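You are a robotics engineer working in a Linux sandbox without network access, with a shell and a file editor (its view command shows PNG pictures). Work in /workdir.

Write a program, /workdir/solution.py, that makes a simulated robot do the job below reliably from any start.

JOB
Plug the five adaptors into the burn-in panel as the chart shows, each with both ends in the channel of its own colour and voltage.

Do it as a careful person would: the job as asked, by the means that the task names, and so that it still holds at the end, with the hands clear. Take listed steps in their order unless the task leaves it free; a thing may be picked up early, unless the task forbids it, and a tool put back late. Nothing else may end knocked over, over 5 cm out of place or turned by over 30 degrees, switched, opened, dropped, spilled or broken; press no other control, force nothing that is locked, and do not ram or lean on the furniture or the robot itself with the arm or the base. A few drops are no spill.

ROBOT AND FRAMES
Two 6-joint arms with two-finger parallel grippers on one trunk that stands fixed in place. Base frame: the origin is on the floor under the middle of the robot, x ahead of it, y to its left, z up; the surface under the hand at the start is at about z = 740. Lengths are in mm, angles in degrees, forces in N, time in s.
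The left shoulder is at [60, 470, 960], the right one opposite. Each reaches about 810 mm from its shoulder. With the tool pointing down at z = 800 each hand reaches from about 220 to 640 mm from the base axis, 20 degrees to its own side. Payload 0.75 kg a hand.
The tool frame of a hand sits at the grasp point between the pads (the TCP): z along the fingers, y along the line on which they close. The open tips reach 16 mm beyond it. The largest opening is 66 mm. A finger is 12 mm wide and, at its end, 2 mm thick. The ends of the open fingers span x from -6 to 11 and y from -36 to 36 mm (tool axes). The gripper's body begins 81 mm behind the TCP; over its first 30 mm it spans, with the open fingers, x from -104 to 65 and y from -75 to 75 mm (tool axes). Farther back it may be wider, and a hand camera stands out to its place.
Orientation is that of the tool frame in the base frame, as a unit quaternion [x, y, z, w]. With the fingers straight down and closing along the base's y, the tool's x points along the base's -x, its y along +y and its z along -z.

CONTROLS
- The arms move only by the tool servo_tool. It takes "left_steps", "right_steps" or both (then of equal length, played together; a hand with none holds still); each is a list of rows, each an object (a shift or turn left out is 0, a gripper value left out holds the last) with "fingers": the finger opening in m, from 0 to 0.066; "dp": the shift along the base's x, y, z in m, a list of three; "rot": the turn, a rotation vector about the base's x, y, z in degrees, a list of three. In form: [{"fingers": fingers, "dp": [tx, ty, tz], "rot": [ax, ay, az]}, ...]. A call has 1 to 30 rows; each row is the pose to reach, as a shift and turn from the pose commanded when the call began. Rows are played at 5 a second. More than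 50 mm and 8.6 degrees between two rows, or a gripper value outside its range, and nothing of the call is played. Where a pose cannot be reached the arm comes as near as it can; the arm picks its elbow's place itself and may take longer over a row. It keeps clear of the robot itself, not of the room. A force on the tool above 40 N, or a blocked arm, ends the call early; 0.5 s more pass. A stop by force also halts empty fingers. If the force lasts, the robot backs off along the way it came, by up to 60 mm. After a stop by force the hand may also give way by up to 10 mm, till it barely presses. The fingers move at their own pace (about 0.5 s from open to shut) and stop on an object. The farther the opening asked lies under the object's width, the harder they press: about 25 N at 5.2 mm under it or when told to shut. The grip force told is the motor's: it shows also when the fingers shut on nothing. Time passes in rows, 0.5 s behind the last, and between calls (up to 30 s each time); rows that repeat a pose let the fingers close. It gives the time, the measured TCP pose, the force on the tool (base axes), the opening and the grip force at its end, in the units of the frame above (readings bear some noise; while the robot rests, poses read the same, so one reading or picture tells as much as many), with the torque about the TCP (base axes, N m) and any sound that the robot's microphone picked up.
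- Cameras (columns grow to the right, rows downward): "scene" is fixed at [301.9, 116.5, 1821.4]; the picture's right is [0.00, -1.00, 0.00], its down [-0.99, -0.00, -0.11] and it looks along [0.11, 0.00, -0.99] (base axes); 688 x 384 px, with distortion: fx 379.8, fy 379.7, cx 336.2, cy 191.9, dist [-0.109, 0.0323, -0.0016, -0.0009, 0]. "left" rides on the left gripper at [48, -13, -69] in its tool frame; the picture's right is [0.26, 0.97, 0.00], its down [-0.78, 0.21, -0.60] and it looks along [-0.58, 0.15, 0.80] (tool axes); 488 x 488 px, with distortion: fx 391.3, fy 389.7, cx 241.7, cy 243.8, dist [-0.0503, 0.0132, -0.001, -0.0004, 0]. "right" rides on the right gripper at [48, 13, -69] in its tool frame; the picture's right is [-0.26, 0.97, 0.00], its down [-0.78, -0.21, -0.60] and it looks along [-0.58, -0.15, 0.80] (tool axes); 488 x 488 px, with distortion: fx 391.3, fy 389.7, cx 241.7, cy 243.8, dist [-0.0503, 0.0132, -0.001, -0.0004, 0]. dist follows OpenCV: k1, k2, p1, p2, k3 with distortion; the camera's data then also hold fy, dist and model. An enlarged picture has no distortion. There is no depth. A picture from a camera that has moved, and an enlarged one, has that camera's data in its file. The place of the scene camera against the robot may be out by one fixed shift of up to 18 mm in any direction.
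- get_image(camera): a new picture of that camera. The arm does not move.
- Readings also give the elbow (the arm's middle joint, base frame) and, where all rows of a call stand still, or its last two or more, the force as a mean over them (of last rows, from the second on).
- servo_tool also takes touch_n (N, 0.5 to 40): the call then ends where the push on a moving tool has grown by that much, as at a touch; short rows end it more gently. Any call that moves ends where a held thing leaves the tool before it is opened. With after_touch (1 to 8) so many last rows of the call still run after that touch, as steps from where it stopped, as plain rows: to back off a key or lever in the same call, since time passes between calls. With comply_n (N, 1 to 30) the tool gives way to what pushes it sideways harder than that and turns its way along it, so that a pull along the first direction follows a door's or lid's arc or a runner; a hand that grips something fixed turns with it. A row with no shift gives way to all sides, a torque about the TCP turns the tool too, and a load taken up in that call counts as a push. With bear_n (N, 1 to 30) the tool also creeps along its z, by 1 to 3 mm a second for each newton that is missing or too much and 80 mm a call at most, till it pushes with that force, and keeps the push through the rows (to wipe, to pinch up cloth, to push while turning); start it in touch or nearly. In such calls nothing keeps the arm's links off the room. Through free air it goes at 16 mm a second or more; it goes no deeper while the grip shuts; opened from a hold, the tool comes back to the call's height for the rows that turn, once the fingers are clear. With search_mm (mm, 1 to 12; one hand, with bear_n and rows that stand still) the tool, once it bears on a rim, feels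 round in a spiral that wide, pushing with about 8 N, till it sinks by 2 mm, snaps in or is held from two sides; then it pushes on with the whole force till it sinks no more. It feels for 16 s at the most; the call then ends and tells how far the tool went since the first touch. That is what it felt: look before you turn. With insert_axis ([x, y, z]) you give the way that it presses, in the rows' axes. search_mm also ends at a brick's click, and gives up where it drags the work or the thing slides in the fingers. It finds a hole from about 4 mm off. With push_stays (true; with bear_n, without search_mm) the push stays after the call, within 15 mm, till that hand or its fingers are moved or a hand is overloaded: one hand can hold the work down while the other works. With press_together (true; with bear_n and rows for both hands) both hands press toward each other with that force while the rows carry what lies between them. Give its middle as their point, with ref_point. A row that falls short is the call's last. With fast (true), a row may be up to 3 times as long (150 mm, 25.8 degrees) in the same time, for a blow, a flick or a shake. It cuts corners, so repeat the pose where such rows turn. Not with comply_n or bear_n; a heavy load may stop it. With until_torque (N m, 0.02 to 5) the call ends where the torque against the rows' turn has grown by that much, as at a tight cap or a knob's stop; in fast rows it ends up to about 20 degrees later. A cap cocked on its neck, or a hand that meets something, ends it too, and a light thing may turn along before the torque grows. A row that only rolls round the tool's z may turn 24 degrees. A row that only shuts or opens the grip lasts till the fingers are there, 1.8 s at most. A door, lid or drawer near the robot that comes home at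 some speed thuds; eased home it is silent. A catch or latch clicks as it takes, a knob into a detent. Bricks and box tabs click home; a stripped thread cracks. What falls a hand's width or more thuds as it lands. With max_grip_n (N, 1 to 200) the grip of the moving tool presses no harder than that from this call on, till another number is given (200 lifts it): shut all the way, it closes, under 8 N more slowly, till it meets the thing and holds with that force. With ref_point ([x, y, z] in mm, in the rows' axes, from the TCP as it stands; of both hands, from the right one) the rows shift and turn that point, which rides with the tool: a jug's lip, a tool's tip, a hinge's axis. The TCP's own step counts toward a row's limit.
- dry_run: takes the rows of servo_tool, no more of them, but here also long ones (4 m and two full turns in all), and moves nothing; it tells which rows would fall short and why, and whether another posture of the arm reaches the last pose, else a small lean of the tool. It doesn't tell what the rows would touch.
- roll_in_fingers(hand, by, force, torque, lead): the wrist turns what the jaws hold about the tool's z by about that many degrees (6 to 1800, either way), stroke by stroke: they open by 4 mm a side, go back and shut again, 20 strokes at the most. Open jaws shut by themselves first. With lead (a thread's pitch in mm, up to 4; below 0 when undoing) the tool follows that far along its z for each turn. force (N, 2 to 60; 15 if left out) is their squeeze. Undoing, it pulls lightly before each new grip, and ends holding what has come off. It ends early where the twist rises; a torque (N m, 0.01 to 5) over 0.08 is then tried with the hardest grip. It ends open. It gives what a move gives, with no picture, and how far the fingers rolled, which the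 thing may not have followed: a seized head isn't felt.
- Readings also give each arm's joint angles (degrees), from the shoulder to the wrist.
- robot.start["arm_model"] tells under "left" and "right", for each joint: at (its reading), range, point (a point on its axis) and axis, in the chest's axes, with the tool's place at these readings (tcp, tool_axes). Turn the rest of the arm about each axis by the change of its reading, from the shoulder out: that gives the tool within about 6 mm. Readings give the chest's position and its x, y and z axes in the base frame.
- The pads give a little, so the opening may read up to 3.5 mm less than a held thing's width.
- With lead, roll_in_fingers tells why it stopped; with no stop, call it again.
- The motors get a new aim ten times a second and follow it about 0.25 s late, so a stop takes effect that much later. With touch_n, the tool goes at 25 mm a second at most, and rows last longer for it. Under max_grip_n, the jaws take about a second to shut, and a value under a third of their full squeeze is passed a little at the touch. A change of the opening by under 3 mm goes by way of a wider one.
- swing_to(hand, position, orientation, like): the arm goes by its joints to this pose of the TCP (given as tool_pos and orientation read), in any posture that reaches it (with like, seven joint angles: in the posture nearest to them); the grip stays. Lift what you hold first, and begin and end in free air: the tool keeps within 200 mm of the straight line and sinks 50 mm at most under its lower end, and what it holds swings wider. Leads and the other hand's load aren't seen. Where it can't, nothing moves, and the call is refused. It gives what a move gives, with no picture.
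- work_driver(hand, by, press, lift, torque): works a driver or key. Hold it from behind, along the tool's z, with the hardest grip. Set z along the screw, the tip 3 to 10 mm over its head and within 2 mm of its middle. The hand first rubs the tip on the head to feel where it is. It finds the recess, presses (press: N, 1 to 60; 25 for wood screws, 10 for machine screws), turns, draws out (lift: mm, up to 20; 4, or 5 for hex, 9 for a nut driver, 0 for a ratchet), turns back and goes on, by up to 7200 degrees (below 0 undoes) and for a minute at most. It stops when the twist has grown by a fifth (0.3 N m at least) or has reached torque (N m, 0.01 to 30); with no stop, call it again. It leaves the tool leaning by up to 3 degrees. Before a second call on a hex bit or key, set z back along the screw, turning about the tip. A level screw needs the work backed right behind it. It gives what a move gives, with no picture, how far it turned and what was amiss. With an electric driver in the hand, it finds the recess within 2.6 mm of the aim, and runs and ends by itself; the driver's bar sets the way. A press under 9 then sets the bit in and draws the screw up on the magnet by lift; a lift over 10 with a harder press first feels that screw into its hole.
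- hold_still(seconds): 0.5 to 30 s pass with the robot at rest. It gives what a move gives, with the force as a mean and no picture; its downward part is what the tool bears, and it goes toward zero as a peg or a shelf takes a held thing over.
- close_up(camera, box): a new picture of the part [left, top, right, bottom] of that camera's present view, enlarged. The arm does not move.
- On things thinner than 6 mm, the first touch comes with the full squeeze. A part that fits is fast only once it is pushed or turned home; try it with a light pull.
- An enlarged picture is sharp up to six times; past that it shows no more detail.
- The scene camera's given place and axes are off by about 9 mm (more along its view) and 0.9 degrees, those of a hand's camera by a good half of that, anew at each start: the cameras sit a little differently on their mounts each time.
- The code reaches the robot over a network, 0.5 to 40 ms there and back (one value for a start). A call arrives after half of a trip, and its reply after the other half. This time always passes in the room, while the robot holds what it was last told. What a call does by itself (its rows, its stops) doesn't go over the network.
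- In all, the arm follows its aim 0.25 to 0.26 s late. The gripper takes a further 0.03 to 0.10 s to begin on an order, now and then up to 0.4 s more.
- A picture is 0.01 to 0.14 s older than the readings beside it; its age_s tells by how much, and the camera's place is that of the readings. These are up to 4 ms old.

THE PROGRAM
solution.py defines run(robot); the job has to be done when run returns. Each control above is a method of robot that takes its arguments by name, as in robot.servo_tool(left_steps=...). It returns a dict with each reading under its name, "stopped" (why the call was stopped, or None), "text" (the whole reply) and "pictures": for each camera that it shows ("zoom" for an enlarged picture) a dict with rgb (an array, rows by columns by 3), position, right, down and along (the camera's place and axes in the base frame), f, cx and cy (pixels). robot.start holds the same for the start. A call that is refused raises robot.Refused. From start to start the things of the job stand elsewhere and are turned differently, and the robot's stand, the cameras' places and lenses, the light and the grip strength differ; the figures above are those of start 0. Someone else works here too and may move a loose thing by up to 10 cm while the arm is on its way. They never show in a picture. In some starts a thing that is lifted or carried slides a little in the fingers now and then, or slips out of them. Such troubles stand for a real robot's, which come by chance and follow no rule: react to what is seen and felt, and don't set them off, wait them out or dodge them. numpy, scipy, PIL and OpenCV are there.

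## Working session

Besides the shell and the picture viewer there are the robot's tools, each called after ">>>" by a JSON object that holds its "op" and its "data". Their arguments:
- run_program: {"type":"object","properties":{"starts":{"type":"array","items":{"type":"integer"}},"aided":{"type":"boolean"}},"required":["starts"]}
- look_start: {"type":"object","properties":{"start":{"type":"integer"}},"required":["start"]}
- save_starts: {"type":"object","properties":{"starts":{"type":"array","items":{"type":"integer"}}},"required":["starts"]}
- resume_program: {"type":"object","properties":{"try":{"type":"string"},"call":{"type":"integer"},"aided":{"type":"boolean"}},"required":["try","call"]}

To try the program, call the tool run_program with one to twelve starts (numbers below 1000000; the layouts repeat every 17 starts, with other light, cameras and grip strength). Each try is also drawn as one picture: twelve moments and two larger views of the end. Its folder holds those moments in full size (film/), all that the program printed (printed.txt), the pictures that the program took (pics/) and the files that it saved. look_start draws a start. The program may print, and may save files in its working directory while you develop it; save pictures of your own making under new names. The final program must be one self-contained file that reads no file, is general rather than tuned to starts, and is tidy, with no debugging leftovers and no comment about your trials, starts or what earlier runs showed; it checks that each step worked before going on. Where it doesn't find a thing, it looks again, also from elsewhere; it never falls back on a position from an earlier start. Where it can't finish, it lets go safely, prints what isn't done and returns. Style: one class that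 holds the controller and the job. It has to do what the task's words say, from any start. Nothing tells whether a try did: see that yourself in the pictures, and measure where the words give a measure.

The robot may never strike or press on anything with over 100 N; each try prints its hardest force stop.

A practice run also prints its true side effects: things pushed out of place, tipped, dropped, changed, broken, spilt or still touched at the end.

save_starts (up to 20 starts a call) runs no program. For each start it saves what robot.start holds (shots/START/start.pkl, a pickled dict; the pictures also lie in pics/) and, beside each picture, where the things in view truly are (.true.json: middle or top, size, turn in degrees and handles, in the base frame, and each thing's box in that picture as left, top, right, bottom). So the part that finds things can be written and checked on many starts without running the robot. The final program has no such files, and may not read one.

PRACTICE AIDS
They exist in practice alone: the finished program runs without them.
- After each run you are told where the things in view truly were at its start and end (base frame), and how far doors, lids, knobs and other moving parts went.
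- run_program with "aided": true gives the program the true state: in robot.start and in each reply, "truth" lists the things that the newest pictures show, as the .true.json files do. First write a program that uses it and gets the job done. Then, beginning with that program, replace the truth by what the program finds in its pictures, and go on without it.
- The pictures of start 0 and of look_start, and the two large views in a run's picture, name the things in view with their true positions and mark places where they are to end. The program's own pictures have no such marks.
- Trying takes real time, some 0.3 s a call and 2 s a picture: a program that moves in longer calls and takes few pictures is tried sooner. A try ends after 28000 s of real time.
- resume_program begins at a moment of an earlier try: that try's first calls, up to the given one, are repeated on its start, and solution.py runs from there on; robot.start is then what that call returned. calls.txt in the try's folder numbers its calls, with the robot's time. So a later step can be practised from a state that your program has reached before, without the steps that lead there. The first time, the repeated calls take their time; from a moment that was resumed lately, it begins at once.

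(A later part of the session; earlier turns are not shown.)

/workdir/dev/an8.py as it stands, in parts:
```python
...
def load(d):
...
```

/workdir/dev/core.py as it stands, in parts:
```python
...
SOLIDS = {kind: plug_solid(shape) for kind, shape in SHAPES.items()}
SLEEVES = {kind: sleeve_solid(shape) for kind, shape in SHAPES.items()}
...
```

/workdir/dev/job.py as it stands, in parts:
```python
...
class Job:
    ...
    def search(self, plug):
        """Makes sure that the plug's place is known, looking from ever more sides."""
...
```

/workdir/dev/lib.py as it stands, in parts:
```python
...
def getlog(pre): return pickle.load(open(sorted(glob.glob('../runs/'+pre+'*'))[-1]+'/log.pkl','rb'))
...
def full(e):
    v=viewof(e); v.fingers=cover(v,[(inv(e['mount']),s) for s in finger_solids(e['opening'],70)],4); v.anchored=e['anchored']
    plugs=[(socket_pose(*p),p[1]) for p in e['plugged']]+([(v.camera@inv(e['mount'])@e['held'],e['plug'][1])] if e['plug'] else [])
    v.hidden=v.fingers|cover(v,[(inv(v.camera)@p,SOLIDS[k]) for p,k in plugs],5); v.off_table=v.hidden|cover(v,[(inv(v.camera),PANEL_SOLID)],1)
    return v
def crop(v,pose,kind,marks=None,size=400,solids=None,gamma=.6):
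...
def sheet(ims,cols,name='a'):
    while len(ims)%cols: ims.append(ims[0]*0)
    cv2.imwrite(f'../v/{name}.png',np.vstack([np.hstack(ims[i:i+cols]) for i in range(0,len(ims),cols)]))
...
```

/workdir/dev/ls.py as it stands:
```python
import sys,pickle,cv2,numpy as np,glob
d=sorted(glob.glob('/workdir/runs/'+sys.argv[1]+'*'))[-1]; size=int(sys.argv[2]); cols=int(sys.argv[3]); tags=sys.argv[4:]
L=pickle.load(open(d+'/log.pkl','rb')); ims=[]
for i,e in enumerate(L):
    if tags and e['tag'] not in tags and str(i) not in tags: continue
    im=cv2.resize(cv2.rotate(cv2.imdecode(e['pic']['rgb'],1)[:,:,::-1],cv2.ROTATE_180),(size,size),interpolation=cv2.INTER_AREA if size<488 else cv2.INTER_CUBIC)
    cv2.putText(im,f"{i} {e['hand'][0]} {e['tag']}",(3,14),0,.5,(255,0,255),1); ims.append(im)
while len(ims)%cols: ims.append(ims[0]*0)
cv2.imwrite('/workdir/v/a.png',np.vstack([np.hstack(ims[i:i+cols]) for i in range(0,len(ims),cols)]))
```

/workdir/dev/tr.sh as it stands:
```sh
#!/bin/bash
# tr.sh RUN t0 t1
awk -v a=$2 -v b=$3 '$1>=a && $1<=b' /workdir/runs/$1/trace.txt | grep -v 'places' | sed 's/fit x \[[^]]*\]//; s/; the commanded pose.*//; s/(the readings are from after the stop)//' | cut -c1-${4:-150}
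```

View /workdir/v/a.png

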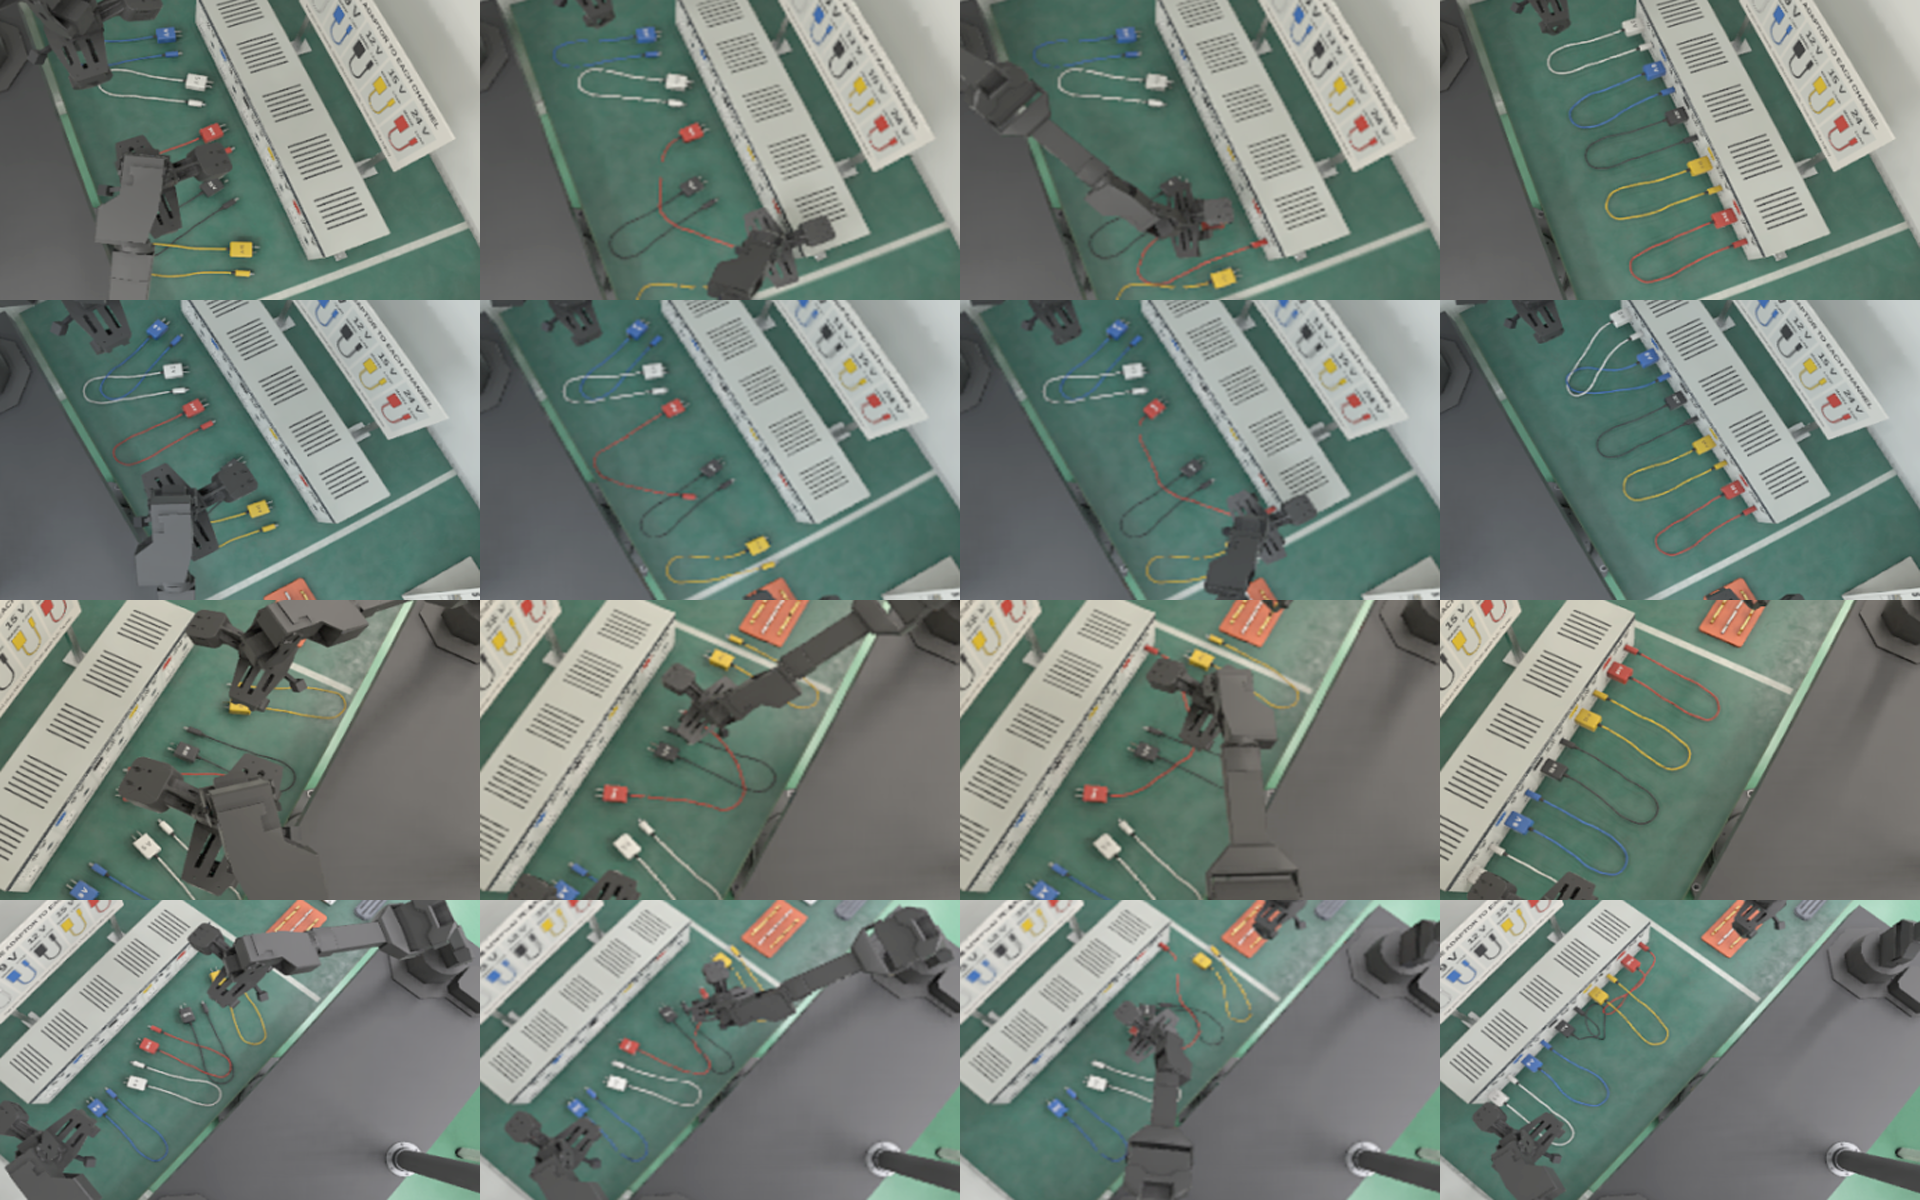

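```bash
cd /workdir/dev; grep -n 'white load' ../runs/013_start1/trace.txt | cut -c1-100; ./tr.sh 013_start1 290 470 130 | grep -v MISS | awk '{k=$2; if (k!=".") print; else print}' | head -230 | cut -c1-110
```

```text
158:  148   pick_up left white load 18
314:  286  plug_in white load
315:  286   pick_up left white load 24
474:  418  plug_in white load
475:  418   pick_up left white load 12
497:  438   confirm left white load
671:  572  check white load
672:  573   confirm left white load
  290    look 65 l 83 1.0  [-122.1   -2.7   26.9] d [1.3 1.6 1.5] [ 0.5 -1.   0.6]
  294    grip 11.1 [-15.2   0.   -4. ]
  294   insert left
  298     look 66 l 37 0.79  [-43.2 207.3  81.6] d [ 3.9 -8.5  0.3] [-0.2  0.3 -0.3]
  298    measure_hold ->  n 20 share 0.39 shown 0.59 (-29 207 86 y-0)
  299     look 67 l 22 0.69  [-31.  215.8  49. ] d [ 0.5  0.4 -1.1] [-0.4 -0.4 -0.3]
  299    measure_hold ->  n 22 share 0.46 shown 0.57 (-17 216 53 y-0)
  300     . None [-4.8 -2.3  0.4] [0.8, 0.7, -3.7]
  301     . None [-5.2 -1.7  0.1] [3.9, -2.2, -1.6]
  301     . None [-6.4 -1.  -0.8] [4.4, -1.3, -1.4]
  302     . None [-3.9 -0.3 -0.5] [-5.2, 0.8, 0.5]
  303     . 0 [-0.4 -0.8 -1.2] [-4.8, 0.7, 0.9]
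  304     . 1.5 [2.4 0.3 0.3] [-4.2, -0.4, -4.1]
  305     . 3 [2.6 0.  0. ] [-13.8, 1.5, 3.3]
  306     . 5 [ 3.  -0.3 -0.6] [-19.9, 2.3, 5.2]
  307     . 8 [ 3.  -0.5 -0.8] [-23.1, 3.1, 0.6]
  307    find_way_in -> False
  308     . 0 [-5.  -1.7  1.3] [5.9, -0.9, -2.8]
  309     . None [-5.1 -0.2  0.5] [-5.5, 0.5, 1.6]
  309     . None [-2.1  0.4  0.2] [-5.4, 1.1, 1.2]
  310     . 0 [ 0.5 -0.1 -0.4] [-5.7, 0.7, 1.0]
  311     . 1.5 [ 1.1 -0.3 -1.4] [-10.8, 1.3, 1.6]
  312     . 3 [ 1.1 -0.5 -1.6] [-9.6, 0.4, -5.6]
  313     . 5 [ 1.2 -0.6 -1.5] [-13.7, 1.1, -5.3]
  314     . 8 [ 1.2 -0.8 -1.5] [-14.6, 2.0, -6.8]
  314    find_way_in -> False
  315     . 0 [-2.8 -0.8 -0.2] [5.5, -0.9, -2.4]
  316     . 0 [-5.5  0.5  0.2] [5.4, -1.4, -2.5]
  316     . None [-3.4 -0.5  2. ] [-0.9, -0.2, -2.8]
  317     . None [-1.6 -0.9 -0.3] [-5.6, 1.4, 0.8]
  318     . 0 [ 0.4 -1.   1.4] [-8.3, 0.4, 0.1]
  319     . 1.5 [ 0.3 -1.6  0.1] [-10.2, 0.9, 3.4]
  320     . 3 [ 0.3 -1.7 -0. ] [-8.0, -1.4, -4.4]
  321     . 5 [ 0.4 -1.7 -0. ] [-4.1, -2.2, -6.2]
  321     . 8 [ 0.4 -1.9  0. ] [-8.5, -2.6, -7.7]
  321    find_way_in -> False
  323     . 0 [-4.6 -1.5  2.2] [5.6, -2.1, -2.2]
  324     . None [-5.1 -0.1 -1. ] [-4.8, 0.9, 1.3]
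  324     . None [-2.7  0.9 -3.2] [-5.5, 1.4, 2.2]
  325     . 0 [-0.7  0.1 -2.7] [-6.2, 0.7, 0.2]
  326     . 1.5 [ 0.6 -0.4 -1.9] [-10.0, 0.8, -0.8]
  327     . 3 [ 0.7 -0.4 -1.8] [-12.5, 1.6, 1.4]
  328     . 5 [ 0.9 -0.4 -1.9] [-15.4, 2.1, 2.6]
  328     . 8 [ 0.8 -0.7 -2.1] [-20.1, 3.7, 1.0]
  328    find_way_in -> False
  330     . 0 [-5.3 -0.4  0.4] [7.0, -1.2, -1.8]
  331     look 68 l 30 0.79  [-43.3 218.7  81.5] d [ 1.4 -0.1  1.3] [0.  0.  0.1]
  331    measure_hold ->  n 21 share 0.43 shown 0.58 (-29 219 85 y0)
  332     look 69 l 21 0.68  [-34.5 216.9  51.6] d [-0.5 -0.9 -0.3] [-0.1  0.1 -0. ]
  332    measure_hold ->  n 23 share 0.47 shown 0.58 (-20 217 56 y0)
  333     . None [-6.1 -0.9 -0.1] [-4.9, 0.8, 0.5]
  334     . None [-2.6 -0.6 -0. ] [-5.4, 1.3, 1.1]
  334     . 0 [-0.5 -1.1 -0.6] [-5.9, 0.1, 1.2]
  335     . 1.5 [ 1.2 -1.6 -0.3] [-8.0, 0.9, 2.1]
  336     . 3 [ 1.4 -1.7 -0.7] [-12.8, 1.0, 4.1]
  337     . 5 [ 1.3 -1.8 -0.8] [-11.5, -1.3, -5.1]
  338     . 8 [ 1.5 -1.9 -0.7] [-5.9, -1.8, -4.4]
  338    find_way_in -> False
  339     . 0 [-2.7 -2.5  0.4] [4.9, -0.7, -2.8]
  340     . 0 [-5.1 -2.  -0.1] [6.4, -2.3, -3.1]
  341     . None [-4.5  1.7  0.3] [3.7, -1.5, -3.2]
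  341     . None [-2.3  2.5 -1. ] [-5.0, 0.8, 0.3]
  342     . 0 [ 0.6  1.8 -0.3] [-5.7, 1.6, 1.7]
  343     . 1.5 [ 1.   0.9 -1.7] [-10.2, 1.6, 1.7]
  344     . 3 [ 1.   0.8 -1.9] [-9.1, 0.2, -4.9]
  345     . 5 [ 1.1  0.9 -1.8] [-7.3, 0.6, -2.9]
  346     . 8 [ 1.2  0.7 -1.8] [-5.1, -0.7, -5.2]
  346    find_way_in -> False
  347     . 0 [-5.4 -1.  -1. ] [4.8, -1.0, -1.2]
  348     . None [-2.  -1.3 -1.7] [-5.9, 1.3, 0.4]
  349     . 0 [ 0.4 -3.  -1.4] [-5.4, 0.6, 0.6]
  350     . 1.5 [ 0.6 -3.2 -1.5] [-5.2, -1.0, -4.6]
  351     . 3 [ 0.5 -3.1 -1.3] [-7.4, -0.5, -4.8]
  351     . 5 [ 0.5 -3.  -1.2] [-3.5, -2.8, -6.6]
  352     . 8 [ 0.6 -3.1 -1.1] [-4.5, -2.8, -6.4]
  352    find_way_in -> False
  353     . 0 [-5.3 -3.4 -0. ] [5.2, -1.1, -2.3]
  354     . None [-4.9 -1.6  4. ] [-1.6, -1.1, -3.9]
  355     . None [-4.7 -0.9  3.9] [2.8, -1.7, -1.4]
  356     . None [-4.  -0.1  2.7] [-4.8, 0.7, 2.8]
  356     . 0 [ 0.3 -1.1  1.8] [-7.1, 1.0, 1.7]
  358     . 1.5 [ 0.5 -1.1  3.1] [-9.0, 0.1, -3.4]
  358     . 3 [ 0.8 -1.   3.1] [-6.0, -0.8, -0.8]
  359     . 5 [ 0.7 -1.2  3. ] [-6.8, -0.6, -4.2]
  360     . 8 [ 0.8 -1.2  3.1] [-12.4, 0.9, -4.5]
  360    find_way_in -> False
  361     . 0 [-3.4 -2.5  5.1] [5.1, -0.7, -2.6]
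  362     . None [-4.5 -1.7 -2.2] [1.1, -0.5, 2.1]
  363     . None [-5.3 -1.3 -3.2] [-0.5, -1.3, 1.1]
  364     . None [-6.2  0.4 -3.8] [-1.6, -0.3, 0.8]
  364     . None [-1.3 -1.5 -3.1] [-4.6, 1.4, 2.1]
  365     . 0 [ 0.1 -1.9 -3.5] [-6.3, 1.9, 1.1]
  366     . 1.5 [ 0.3 -2.2 -3.6] [-13.4, 0.8, 3.7]
  367     . 3 [ 0.3 -2.2 -3.7] [-6.5, -1.0, 3.6]
  368     . 5 [ 0.5 -2.1 -4.1] [-10.0, -0.1, -1.2]
  368     . 8 [ 0.7 -2.3 -3.9] [-11.1, -1.6, -1.2]
  368    find_way_in -> False
  370     . 0 [-3.4 -2.4 -1.7] [5.6, -1.4, -3.5]
  371     look 70 l 26 0.68  [-40.7 213.7  80.2] d [ 2.5 -4.3  0.2] [0.5 0.5 0.4]
  371    measure_hold ->  n 21 share 0.43 shown 0.58 (-26 214 83 y1)
  372     look 71 l 20 0.65  [-33.  216.7  49.6] d [-0.4 -0.7 -0.2] [-0.   0.  -0.1]
  372    measure_hold ->  n 21 share 0.44 shown 0.58 (-19 217 53 y-0)
  373     . None [-4.7 -1.  -0.2] [4.7, -2.1, -2.2]
  374     . None [-2.9 -1.4 -1.2] [-5.4, 0.8, 1.9]
  374     . 0 [ 0.2 -1.1 -1.5] [-5.3, 0.7, 0.9]
  376     . 1.5 [ 2.7 -0.3  0.4] [-2.7, 0.9, -4.6]
  377     . 3 [ 3.3 -0.3  0.6] [-16.2, 1.3, 6.5]
  377     . 5 [ 3.1 -0.8 -0.4] [-16.0, 2.7, 4.1]
  378     . 8 [ 3.2 -1.  -0.7] [-16.9, 1.5, 5.0]
  378    find_way_in -> False
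  380     . 0 [-6.2 -0.5  0.1] [5.0, -0.7, -3.1]
  380     . None [-6.1  0.7  2.5] [-0.7, -0.1, -3.3]
  381     . None [-3.   0.5  1.6] [-5.4, 1.0, 1.2]
  382     . 0 [0.4 1.9 1.5] [-5.3, 0.7, 0.6]
  383     . 1.5 [0.9 2.2 0.4] [-8.7, 2.9, 2.0]
  384     . 3 [0.8 1.1 0.5] [-6.7, 2.0, -4.1]
  384     . 5 [0.7 1.  0.6] [-8.9, -0.1, -5.9]
  385     . 8 [0.8 0.7 0.6] [-9.0, 0.8, -6.4]
  385    find_way_in -> False
  386     . 0 [-5.4 -0.3  2.4] [5.4, -1.2, -1.7]
  387     . None [-5.6 -1.9 -1.8] [-5.1, 2.7, 1.8]
  388     . None [-2.2 -1.8 -2. ] [-4.5, 1.1, 0.8]
  389     . 0 [ 0.2 -1.3 -2.1] [-5.6, 0.2, 1.1]
  390     . 1.5 [ 0.8 -1.6 -3.6] [-9.3, 1.8, 1.7]
  391     . 3 [ 1.  -1.7 -3.6] [-6.5, -1.0, -3.7]
  391     . 5 [ 1.  -1.8 -3.7] [-9.9, 0.2, -5.9]
  392     . 8 [ 1.1 -2.  -3.5] [-13.2, 0.5, -6.5]
  392    find_way_in -> False
  394     . 0 [-5.  -1.3 -2.3] [5.3, -0.4, -3.0]
  394     . None [-5.3 -2.   2.5] [-0.3, 0.1, -3.3]
  395     . None [-3.5 -1.3  1. ] [-4.3, 0.8, 1.0]
  396     . 0 [-0.5 -1.6  0.9] [-5.5, 1.1, 0.9]
  397     . 1.5 [ 0.5 -2.1  0.5] [-9.0, 0.9, 2.6]
  398     . 3 [ 0.4 -2.1  0.6] [-7.5, 0.6, -5.5]
  399     . 5 [ 0.6 -2.4  0.8] [-10.0, -0.4, -4.9]
  400     . 8 [ 0.6 -2.5  0.8] [-10.6, 0.8, -4.6]
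  400    find_way_in -> False
  401     . 0 [-4.  -2.1  2. ] [5.2, 0.1, -4.1]
  402     . None [-3.9  1.1 -1.5] [0.7, -1.0, 1.1]
  403     . None [-1.5  0.2 -2.5] [-5.9, 1.3, 1.0]
  403     . 0 [ 0.3  1.4 -2. ] [-5.9, 1.1, 2.1]
  404     . 1.5 [ 0.6  0.9 -2.8] [-12.1, 2.0, 4.7]
  405     . 3 [ 0.8  0.8 -2.9] [-12.1, 0.2, 0.5]
  406     . 5 [ 0.8  0.8 -3.1] [-12.2, 1.0, -3.1]
  407     . 8 [ 0.8  0.6 -3.1] [-16.2, 1.2, -4.7]
  407    find_way_in -> False
  408     . 0 [-3.8  0.7 -1.8] [4.7, -1.2, -2.5]
  408    TROUBLE the plug did not go in
  408  recover 
  408   free_spot -> (-96 219 6 y0)
  408   lay_down left (-96 219 6 y0)
  411     look 72 l 14 1.0 UNANCHORED [-102.9  219.    35.1] d [0. 0. 0.] [-0. -0.  0.]
  411    measure_hold ->  n 32 share 0.65 shown 0.58 (-89 219 40 y0)
  417    look 73 l 105 0.98  [-152.2  228.7   54.5] d [-1.  10.4 -0.9] [-1.1  0.5  0.3]
  417    found  n 44 share 0.81 shown 1.00 (-101 228 6 y-0) score 2.56 [0.79, 0.81, 1.0, 1.0, 0.0]
  418  plug_in white load
  418   pick_up left white load 12
  420    look 74 l 63 0.98  [-143.2  232.1   63.3] d [ 4.5  6.9 -1.2] [ 1.  -1.2 -0.3]
  420    found  n 49 share 0.86 shown 1.00 (-101 229 6 y-1) score 2.63 [0.82, 0.86, 1.0, 1.0, 0.0]
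  421    look 75 l 35 1.0  [-115.2  232.    29.6] d [0.7 0.2 0.4] [-0.   0.1  0.2]
  423    grip 11.3 [-11.4   0.   -3.2]
  423   insert left
  426     look 76 l 22 0.96 UNANCHORED [-45.7 218.4  76.2] d [0. 0. 0.] [-0.  0.  0.]
  426    measure_hold ->  n 38 share 0.62 shown 0.65 (-33 218 80 y-0)
  427     look 77 l 27 1.0  [-32.  219.6  48.3] d [-0.5  1.6 -0.6] [ 0.2 -0.  -0.5]
  427    measure_hold ->  n 42 share 0.71 shown 0.64 (-18 220 51 y-1)
  428     . None [-5.5  2.  -1.5] [5.4, -0.9, -2.0]
  429     . None [-4.3  0.3  0.8] [-2.1, 1.6, -2.9]
  430     . None [-1.9 -0.5 -0.2] [-6.3, 1.1, 0.5]
  430     . 0 [-0.8 -0.8  0.1] [-5.4, 1.1, 0.8]
  431     . 1.5 [2.5 0.3 0.7] [-4.6, 0.2, 0.4]
  432     . 3 [ 4.6  0.1 -0.6] [-10.3, 1.6, 1.6]
  432    find_way_in -> True
  433     . 10 [ 9.8 -0.1 -0.8] [-18.0, 3.6, -1.9]
  434     HEARD snap
  434     . 14 [10.5 -0.3 -1. ] [-37.6, 8.2, 2.9]
  435     . 1 [10.1  0.2 -0.8] [-8.9, 3.1, 3.7]
  438   confirm left white load
  440     look 78 l 59 1.0  [-53.2 216.3 112.7] d [-1.4 -2.   2.4] [-0.3  0.1 -0.1]
  440    measure_gap -> 0.2  n 34 share 0.64 shown 1.00 (-0 218 54 y-1)
  440  clear_lane black
  440  plug_in black mains
  440   pick_up left black mains 24
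  443    look 79 l 208 1.0  [-169.6 -104.4   57.6] d [-5.5 -4.8 -3.3] [-1.9  1.  -0.3]
  443    found  n 61 share 0.84 shown 1.00 (-102 -91 12 y15) score 2.57 [0.79, 0.84, 1.0, 1.0, 0.5]
  444    look 80 l 130 1.0  [-129.   -93.    31.6] d [-0.2  0.9  0.3] [-0.1  0.1 -0.3]
  446    grip 30.5 [-21.8   0.   -4.8]
  446   insert left
  450     look 81 l 60 1.0  [-57.8  28.6  77.6] d [2.3 0.4 1.5] [ 0.6 -1.   0.2]
  450    measure_hold ->  n 79 share 0.92 shown 0.70 (-35 29 83 y1)
  451     look 82 l 40 1.0  [-46.1  31.1  50. ] d [0.7 0.3 0.1] [-0.   0.3 -0. ]
  451    measure_hold ->  n 71 share 0.85 shown 0.69 (-23 31 55 y0)
  452     . None [-4.6 -0.8 -0.6] [-5.8, 4.1, 0.4]
  452     . None [-1.7 -1.5  0.4] [-5.8, 3.4, 0.5]
  453     . 0 [ 0.4 -1.2 -0.1] [-2.2, 1.5, 2.3]
  454     . 1.5 [ 4.8 -0.2 -0.1] [-6.7, 4.8, 0.5]
  454    find_way_in -> True
  455     . 10 [11.4 -0.8 -0.4] [-15.0, 8.1, -1.0]
  456     HEARD snap
  456     . 14 [17.6 -0.9 -0.8] [-20.5, 10.7, -0.3]
  457     . 18 [17.8 -1.1 -1. ] [-32.0, 15.5, 3.1]
  458     . 1 [17.5 -0.3 -0.6] [-7.8, 5.5, -0.2]
  461   confirm left black mains
  461     look 83 l 99 1.0  [-55.8  25.1 109.2] d [-0.3  0.1  0.3] [ 0.3 -0.5  0.2]
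  461    measure_gap -> -1.2  n 74 share 0.95 shown 1.00 (1 30 55 y-0)
  461  plug_in black load
  461   pick_up left black load 27
  464    look 84 l 171 1.0  [-147.7 -150.    51.6] d [-2.1 -1.4 -1.9] [-0.9  1.1  0.3]
  464    found  n 22 share 0.56 shown 1.00 (-87 -149 6 y-18) score 2.24 [0.73, 0.56, 1.0, 1.0, 0.0]
  466    look 85 l 35 1.0  [-112.1 -140.6   29.3] d [-1.3 -0.8  1.5] [ 0.4 -1.3  0.3]
  468    grip 11.4 [-12.8   0.   -1.5]
  468   insert left
```

```bash
cd /workdir/dev; ./tr.sh 013_start1 565 590 140; tail -30 ../runs/013_start1/printed.txt | cut -c1-250; python - <<'E'
import pickle
L=pickle.load(open('/workdir/runs/013_start1/log.pkl','rb'))
print([(i,e['tag'][:9],int(e['time'])) for i,e in enumerate(L) if e['time']>565])
E
python ls.py 013_start1 488 4 64 65 66 67 75 77 78 108
```

```text
  565   MISS right [-200. -420.  190.] [ 6.1  3.9 10.3] [ 0.3 -0.5 -1.2] [34.4, -1.0, 0.0, 110.8, -1.4, 67.7, 33.8]
  568   MISS left [-60.6 -94.  107.8] [-4.1  1.7 -6.6] [ 1.3  0.1 -0.6] [51.7, 47.2, 0.0, 58.1, -20.8, 64.1, 58.6]
  568   confirm left yellow mains
  568     look 107 l 74 0.97  [-64.6 -92.2 100.8] d [ 0.2  0.1 -0.4] [-0.   0.   0.1]
  568    measure_gap -> -1.3  n 84 share 0.94 shown 1.00 (1 -94 55 y0)
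  568  check black load
  569   confirm left black load
  569     look 108 l 64 0.98  [-47.  -29.2 110.7] d [0.2 0.1 0.4] [ 0.1 -0.2 -0. ]
  569    measure_gap -> -0.4  n 24 share 0.60 shown 1.00 (0 -30 55 y1)
  569  check black mains
  570   confirm left black mains
  570     look 109 l 84 1.0  [-57.2  29.2 108.9] d [0.3 0.6 0.1] [ 0.  -0.2 -0.3]
  570    measure_gap -> -1.2  n 73 share 0.95 shown 1.00 (1 30 55 y-0)
  570  check blue load
  571   confirm left blue load
  571     look 110 l 64 0.98  [-54.1  97.2 110.3] d [0.7 0.3 0.2] [ 0.   0.1 -0.1]
  571    measure_gap -> -1.0  n 48 share 0.92 shown 1.00 (1 94 54 y0)
  571  check blue mains
  572   confirm left blue mains
  572     look 111 l 86 1.0  [-62.3 153.4 107.7] d [0.6 0.6 0.5] [ 0.2 -0.2  0.1]
  572    measure_gap -> -0.7  n 86 share 0.96 shown 1.00 (1 154 55 y1)
  572  check white load
  573   confirm left white load
  573     look 112 l 63 1.0  [-52.8 220.8 111.2] d [1.6 1.9 0.4] [ 0.6 -0.1  0.3]
  573    measure_gap -> 0.2  n 33 share 0.62 shown 1.00 (-0 218 54 y-1)
  573  check white mains
  574   confirm left white mains
  574     look 113 l 53 0.93  [-56.2 279.5 109.1] d [ 1.1  2.3 -0. ] [ 0.6 -0.1  0.2]
  574    measure_gap -> -0.7  n 53 share 0.57 shown 1.00 (1 278 55 y-0)
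  576  MISS left [-200.  270.  190.] [ 4.3 -3.5  6.5] [-0.3 -0.5 -0.5] [13.2, -6.5, 0.0, 118.9, 0.9, 69.7, 12.7]
blue mains: stopped in row 2 (left hand): the force on the tool passed its limit at 40 N (the readings are from after the stop); the commanded pose is now the measured one
white load: the plug did not go in
All five adaptors are plugged in.
[(107, 'measure_g', 567), (108, 'measure_g', 568), (109, 'measure_g', 569), (110, 'measure_g', 571), (111, 'measure_g', 572), (112, 'measure_g', 573), (113, 'measure_g', 574)]
```

View /workdir/v/a.png

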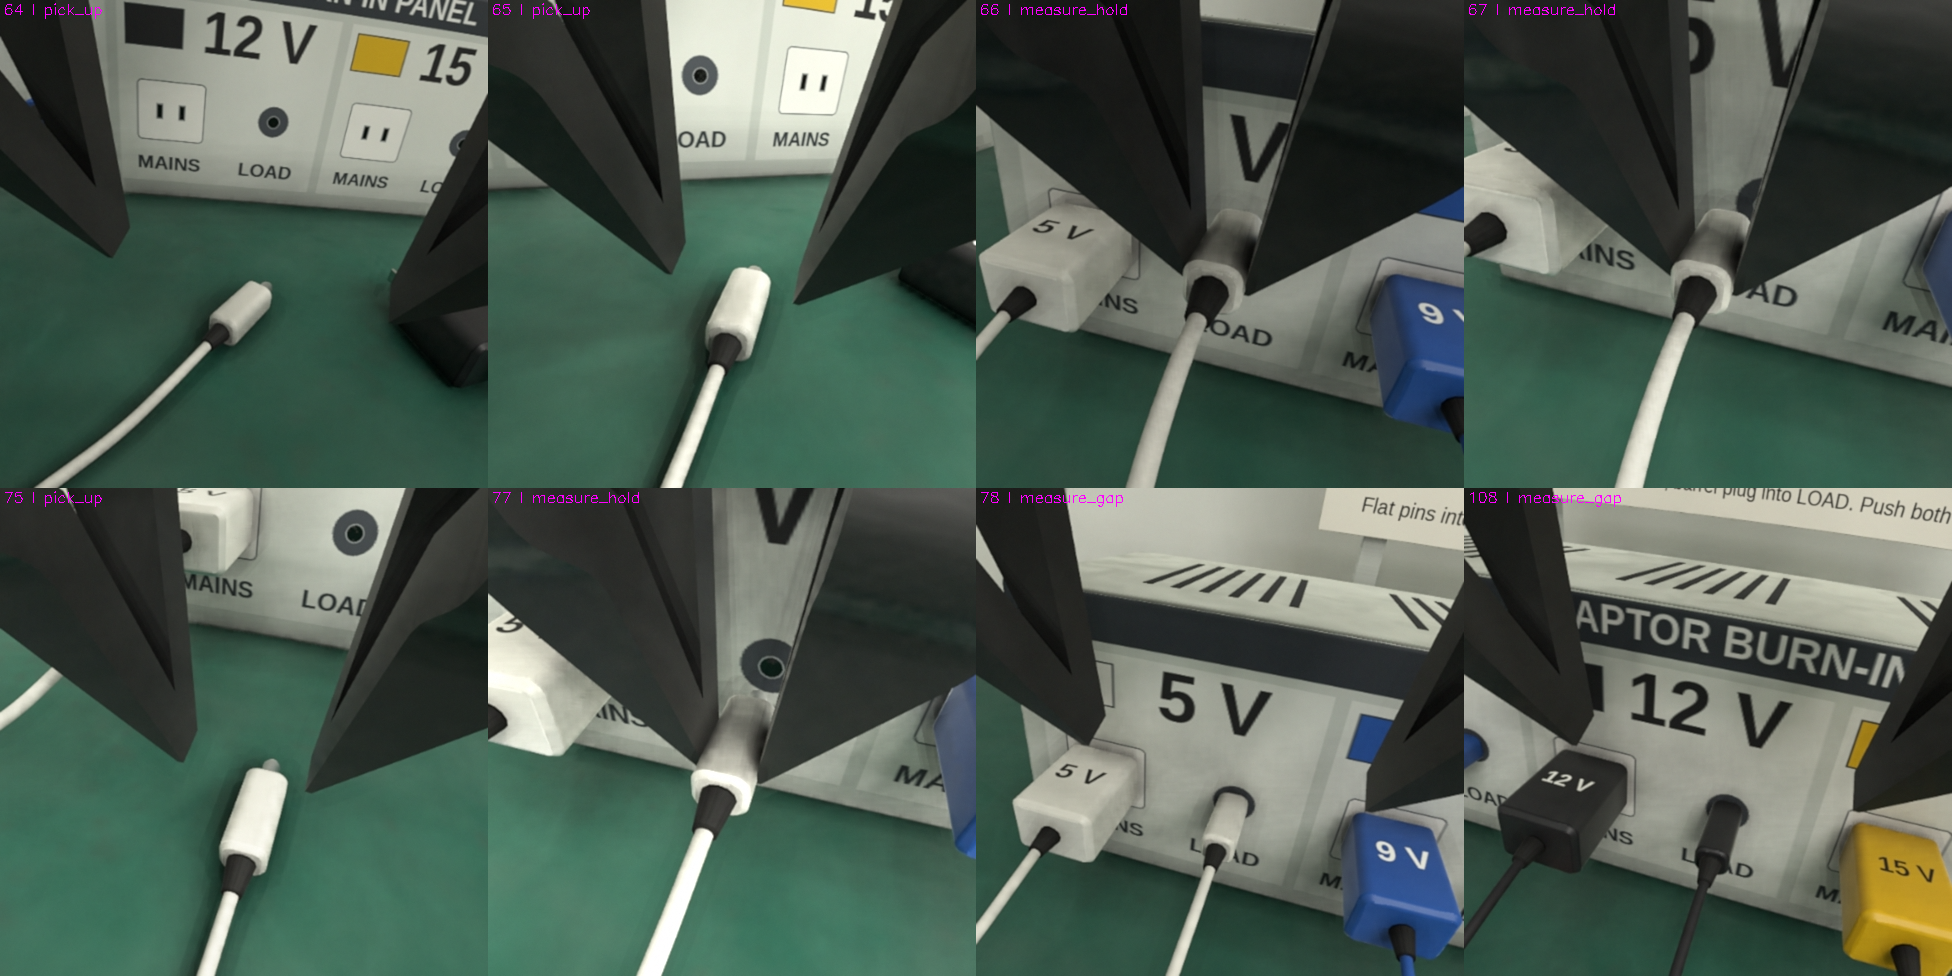

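```bash
cd /workdir/dev; python - <<'E'
import re,glob
for d in sorted(glob.glob('../runs/01[23]_*')):
    cur=None; seq=[]; snap=False
    for l in open(d+'/trace.txt'):
        m=re.search(r'pick_up (\w+) (\w+) (\w+) (\d+)',l)
        if m: cur=m.group(1)[0]+' '+m.group(2)[:3]+' '+m.group(3)[0]+m.group(4)
        if 'find_way_in -> True' in l: seq=[]; on=True
        if 'HEARD snap' in l: seq.append('S')
        if 'HEARD pop' in l: seq.append('POP')
        if 'TROUBLE stopped' in l: print(d[-8:],cur,' '.join(seq),'STOP'); seq=[]
        m=re.search(r'\. (\d+) \[\s*(\S+)\s+(\S+)\s+(\S+?)\s*\] \[(.*)\]',l)
        if m and int(m.group(1))>=10:
            f=[float(x) for x in m.group(5).split(',')]
            seq.append('%s:%s/%.0f'%(m.group(1),m.group(2),sum(x*x for x in f)**.5))
        m=re.search(r'measure_gap -> (\S+)',l)
        if m and seq: print(d[-8:],cur,' '.join(seq),'gap',m.group(1)); seq=[]
E
```

```text
2_start0 r red l24 10:11.2/17 14:13.8/17 18:14.6/15 21:15.3/15 23:15.5/18 gap -0.5
2_start0 r red m24 10:11.3/19 14:16./20 18:17.2/34 gap -1.0
2_start0 l whi l24  STOP
2_start0 l blu l24 10:10.6/19 14:10.8/28 18:11.7/34 gap -0.7
2_start0 l blu m24 10:11.6/20 14:15.6/29 18:16.1/34 gap -0.6
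2_start0 l whi m21 10:15.1/23 14:18./33 gap -0.3
2_start0 l whi l24 10:11.3/24 14:11.5/32 18:11.8/28 21:12.3/33 23:14.5/29 25:15.7/34 gap -0.8
2_start0 l bla m24 10:11.6/17 14:16.9/22 18:17.2/29 21:17.3/33 gap -0.9
2_start0 l bla l24 10:9.7/17 14:11.2/26 18:11.2/29 21:11.4/32 gap -0.3
2_start0 l yel m24 10:10.2/21 14:14.7/24 18:16.1/24 21:16.1/20 gap -0.6
2_start0 r yel l27 10:10.4/15 14:10.5/23 18:10.5/15 21:10.5/35 gap -1.0
2_start0 r yel l27 10:11.3/22 14:11.4/16 18:11.5/17 21:11.6/26 gap -0.6
2_start3 r red l27 10:8./18 14:11.7/22 18:11.6/13 21:11.6/16 gap -0.4
2_start3 r red m33 10:9.9/12 14:13./21 18:16.6/28 21:16.6/22 gap -0.8
2_start3 l blu l15 10:11.4/19 14:11.7/32 18:11.8/36 gap -1.1
2_start3 l blu m12 10:15.2/18 14:16.2/34 gap -1.0
2_start3 l whi m21 10:15.1/17 14:16./37 gap -0.1
2_start3 l whi l24 10:11.3/18 14:11.4/29 18:11.5/35 gap -0.4
2_start3 l bla m27 10:11.1/13 14:15.6/19 18:17.7/29 21:17.7/30 gap -1.4
2_start3 l bla l36 10:9.4/15 14:11.8/22 18:11.8/19 21:11.8/16 gap -1.5
2_start3 l yel m24 10:11.1/20 14:16.6/27 18:16.9/37 gap -0.6
2_start3 r yel l27 10:10.3/20 14:10.3/17 18:10.4/25 21:10.3/29 gap -0.6
3_start1 r red l24 10:8./17 S 14:11.9/23 18:12.2/32 gap -0.8
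3_start1 r red m24 10:12./18 S 14:17.3/29 18:17.5/33 gap -1.0
3_start1 l blu l15 S 10:11.1/22 14:11.3/30 18:11.5/38 gap -1.1
3_start1 l blu m18 10:12.1/19 S 14:16.9/32 STOP
3_start1 l blu m18 10:12.3/19 S 14:16.6/30 18:16.8/39 gap -0.7
3_start1 l whi m21 10:13.7/18 S 14:16.1/36 gap -0.3
3_start1 l whi l12 10:9.8/18 S 14:10.5/39 gap 0.2
3_start1 l bla m24 10:11.4/17 S 14:17.6/23 18:17.8/36 gap -1.2
3_start1 l bla l27 10:7.9/19 S 14:12.1/23 18:12.1/24 gap 0.4
3_start1 l yel m24 10:12.4/23 S 14:17.2/30 18:17.3/28 gap -1.0
3_start1 r yel l30 10:8.6/18 S 14:11.7/16 18:11.8/27 gap -1.0
3_start2 r red l24 S 10:10.8/23 14:10.9/32 18:11.1/34 gap -0.4
3_start2 r red m33 10:11./14 S 14:17./21 18:17.2/27 gap -1.3
3_start2 l blu l27 S 10:11./17 14:11.3/25 18:11.7/30 gap -0.9
3_start2 l blu m18 10:12.2/19 S 14:16.8/28 18:17./38 gap -0.7
3_start2 l whi m18 S 10:14.1/15 14:15.8/37 gap 0.1
3_start2 l whi l21 S 10:10.2/20 14:10.5/32 18:11.1/33 gap -0.4
3_start2 l bla m24 10:11.8/15 S 14:17.9/22 18:18.2/31 gap -0.9
3_start2 l bla l27 S 10:11.1/15 14:11.3/8 18:11.5/14 gap -0.5
3_start2 l yel m24 10:11.4/22 S 14:15.7/22 18:16.1/33 gap -1.0
3_start2 r yel l27 S 10:11.5/27 14:11.5/24 18:11.7/20 gap -1.3
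3_start4 l blu l27 S 10:11.5/15 14:11.7/34 gap -1.0
3_start4 l blu m12 10:12.1/19 S 14:16.7/30 STOP
3_start4 l blu m21 10:12.8/21 S 14:16.9/32 STOP
3_start4 l blu m15 10:11.8/17 S 14:16.6/31 STOP
3_start4 l blu m24 10:14.3/24 S 14:17.8/31 18:18./32 gap -1.1
3_start4 r red l15 S 10:11.7/18 14:12.1/33 18:12.1/12 gap -0.8
3_start4 r red m24 10:11.3/17 S 14:16.8/21 18:17.5/25 gap -1.0
3_start4 l bla m24 10:12.3/19 S 14:17.2/24 18:17.3/31 gap -1.1
3_start4 l bla l27 10:9.9/16 S 14:12./25 18:11.9/14 gap -0.6
3_start4 l whi m18 10:12.2/20 S 14:16.8/30 STOP
3_start4 l whi m12 10:11.7/21 S 14:16.3/35 gap -0.3
3_start4 l whi l12 S 10:9.4/25 STOP
3_start4 l whi l15 S 10:10.5/20 14:11.1/31 18:11.2/35 gap -0.7
3_start4 r yel l33 S 10:12.2/19 14:12.6/32 18:12.5/13 gap -1.3
3_start6 r red l24 S 10:11./17 14:11.3/27 18:11.3/30 gap -0.4
3_start6 r red m24 10:12.1/19 S 14:17.4/27 18:17.5/31 gap -1.1
3_start6 l blu l12 S 10:10.9/22 14:11.4/28 18:11.4/27 gap -0.8
3_start6 l blu m12 10:11.7/18 S 14:16.5/26 18:17.2/38 gap -0.9
3_start6 l whi m18 S 10:15.7/18 14:16.2/35 gap -0.0
3_start6 l whi l24 S 10:12.7/14 14:13.4/30 18:13.5/36 gap -0.5
3_start6 l bla m24 10:12.2/18 S 14:17.5/27 18:17.5/24 gap -1.1
3_start6 l bla l27 S 10:11.2/16 14:11.6/22 18:12.1/29 gap 0.5
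3_start6 l yel m24 10:11.9/21 S 14:17.4/30 STOP
3_start6 l yel m24 10:12.5/24 S 14:16.7/25 18:17.1/37 gap -0.7
3_start6 r yel l27 S 10:11./27 14:11.1/9 18:11.1/11 gap -1.1
3_start7 r red l24 S 10:11.4/22 14:11.7/31 18:11.8/21 gap -0.1
3_start7 r red m33 10:10.1/10 14:12.5/22 S 18:17./18 21:17.2/25 gap -1.0
3_start7 l blu l12 S 10:9./24 STOP
3_start7 l blu l24 S 10:8.9/23 14:9./33 18:9.1/37 gap -0.7
3_start7 l blu m12 10:9.7/20 S 14:13.9/28 STOP
3_start7 l blu m21 10:11.1/18 S 14:16.3/26 18:16.7/40 STOP
3_start7 l blu m12 10:11.7/20 S 14:16.1/29 STOP
3_start7 l blu m21 10:12.5/19 S 14:16.3/32 STOP
3_start7 l blu m18 10:11.9/20 S 14:16.3/34 gap -0.6
3_start7 l whi m21 10:14./16 S 14:16.9/35 gap -0.2
3_start7 l whi l24 10:8.9/32 14:9.1/38 gap -0.6
3_start7 l bla m24 10:11./16 14:15.2/20 S 18:16.9/32 21:16.7/29 gap -1.1
3_start7 l bla l27 10:9.4/15 S 14:11.7/26 18:11.5/14 gap None
3_start7 l yel m27 10:10.8/19 S 14:15.9/24 18:16.1/37 gap -0.8
3_start7 r yel l24 S 10:11.5/18 14:11.9/29 18:12.1/29 gap -0.6
3_start8 r red l33 S 10:9.6/19 14:10./33 18:9.9/29 gap -0.4
3_start8 l blu l15 S 10:10.9/24 14:11.2/34 gap -0.8
3_start8 l blu m12 10:11.7/17 S 14:16.8/28 18:17./38 gap -1.1
3_start8 l whi m18 10:11.7/18 S 14:16.3/31 STOP
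3_start8 l whi m12 10:14.2/18 S 14:16.5/34 gap -0.3
3_start8 l whi l21 S 10:10.7/22 14:11./27 18:11.1/24 gap -0.6
3_start8 l bla m24 10:11.5/17 S 14:16.5/20 18:17.3/34 gap -1.2
3_start8 l bla l24 S 10:10.5/17 14:10.9/25 18:11./14 gap -0.6
3_start8 l yel m24 10:11.3/16 S 14:16.7/26 18:16.9/32 gap -0.9
3_start8 r yel l27 10:8.3/36 gap -1.0
```

```bash
cd /workdir/dev; cat > p2.py <<'E'
exec(open('lib.py').read())
L=getlog('013_start1'); ims=[]
for i in (66,67,68,69,70,71,72,77):
    e=L[i]; v=full(e); plug=e['plug']; hand=v.camera@inv(e['mount']); exp=hand@e['held']
    nxt=L[i+1]['held'] if L[i+1]['plug'] else e['held']
    g=inv(nxt); print(i,e['anchored'],g[:3,3],np.degrees(np.arctan2(g[0,2],-g[2,2])))
    ims.append(crop(v,hand@nxt,'load',size=450,solids=[SOLIDS['load'],SLEEVES['load']]))
sheet(ims,4)
E
python p2.py
```

```text
66 True [-14.12  -0.12  -4.4 ] 23.102949278732513
67 True [-14.27  -0.17  -4.02] 23.930410390660814
68 True [-14.29  -0.19  -3.49] 25.540405288706822
69 True [-14.4   -0.18  -3.98] 23.83812214787864
70 True [-14.38  -0.2   -3.49] 25.37707867001369
71 True [-14.29  -0.18  -3.36] 25.990088774659387
72 False [-14.29  -0.18  -3.36] 25.990088774659387
77 True [-13.05  -0.17  -3.8 ] 11.354257046375679
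```

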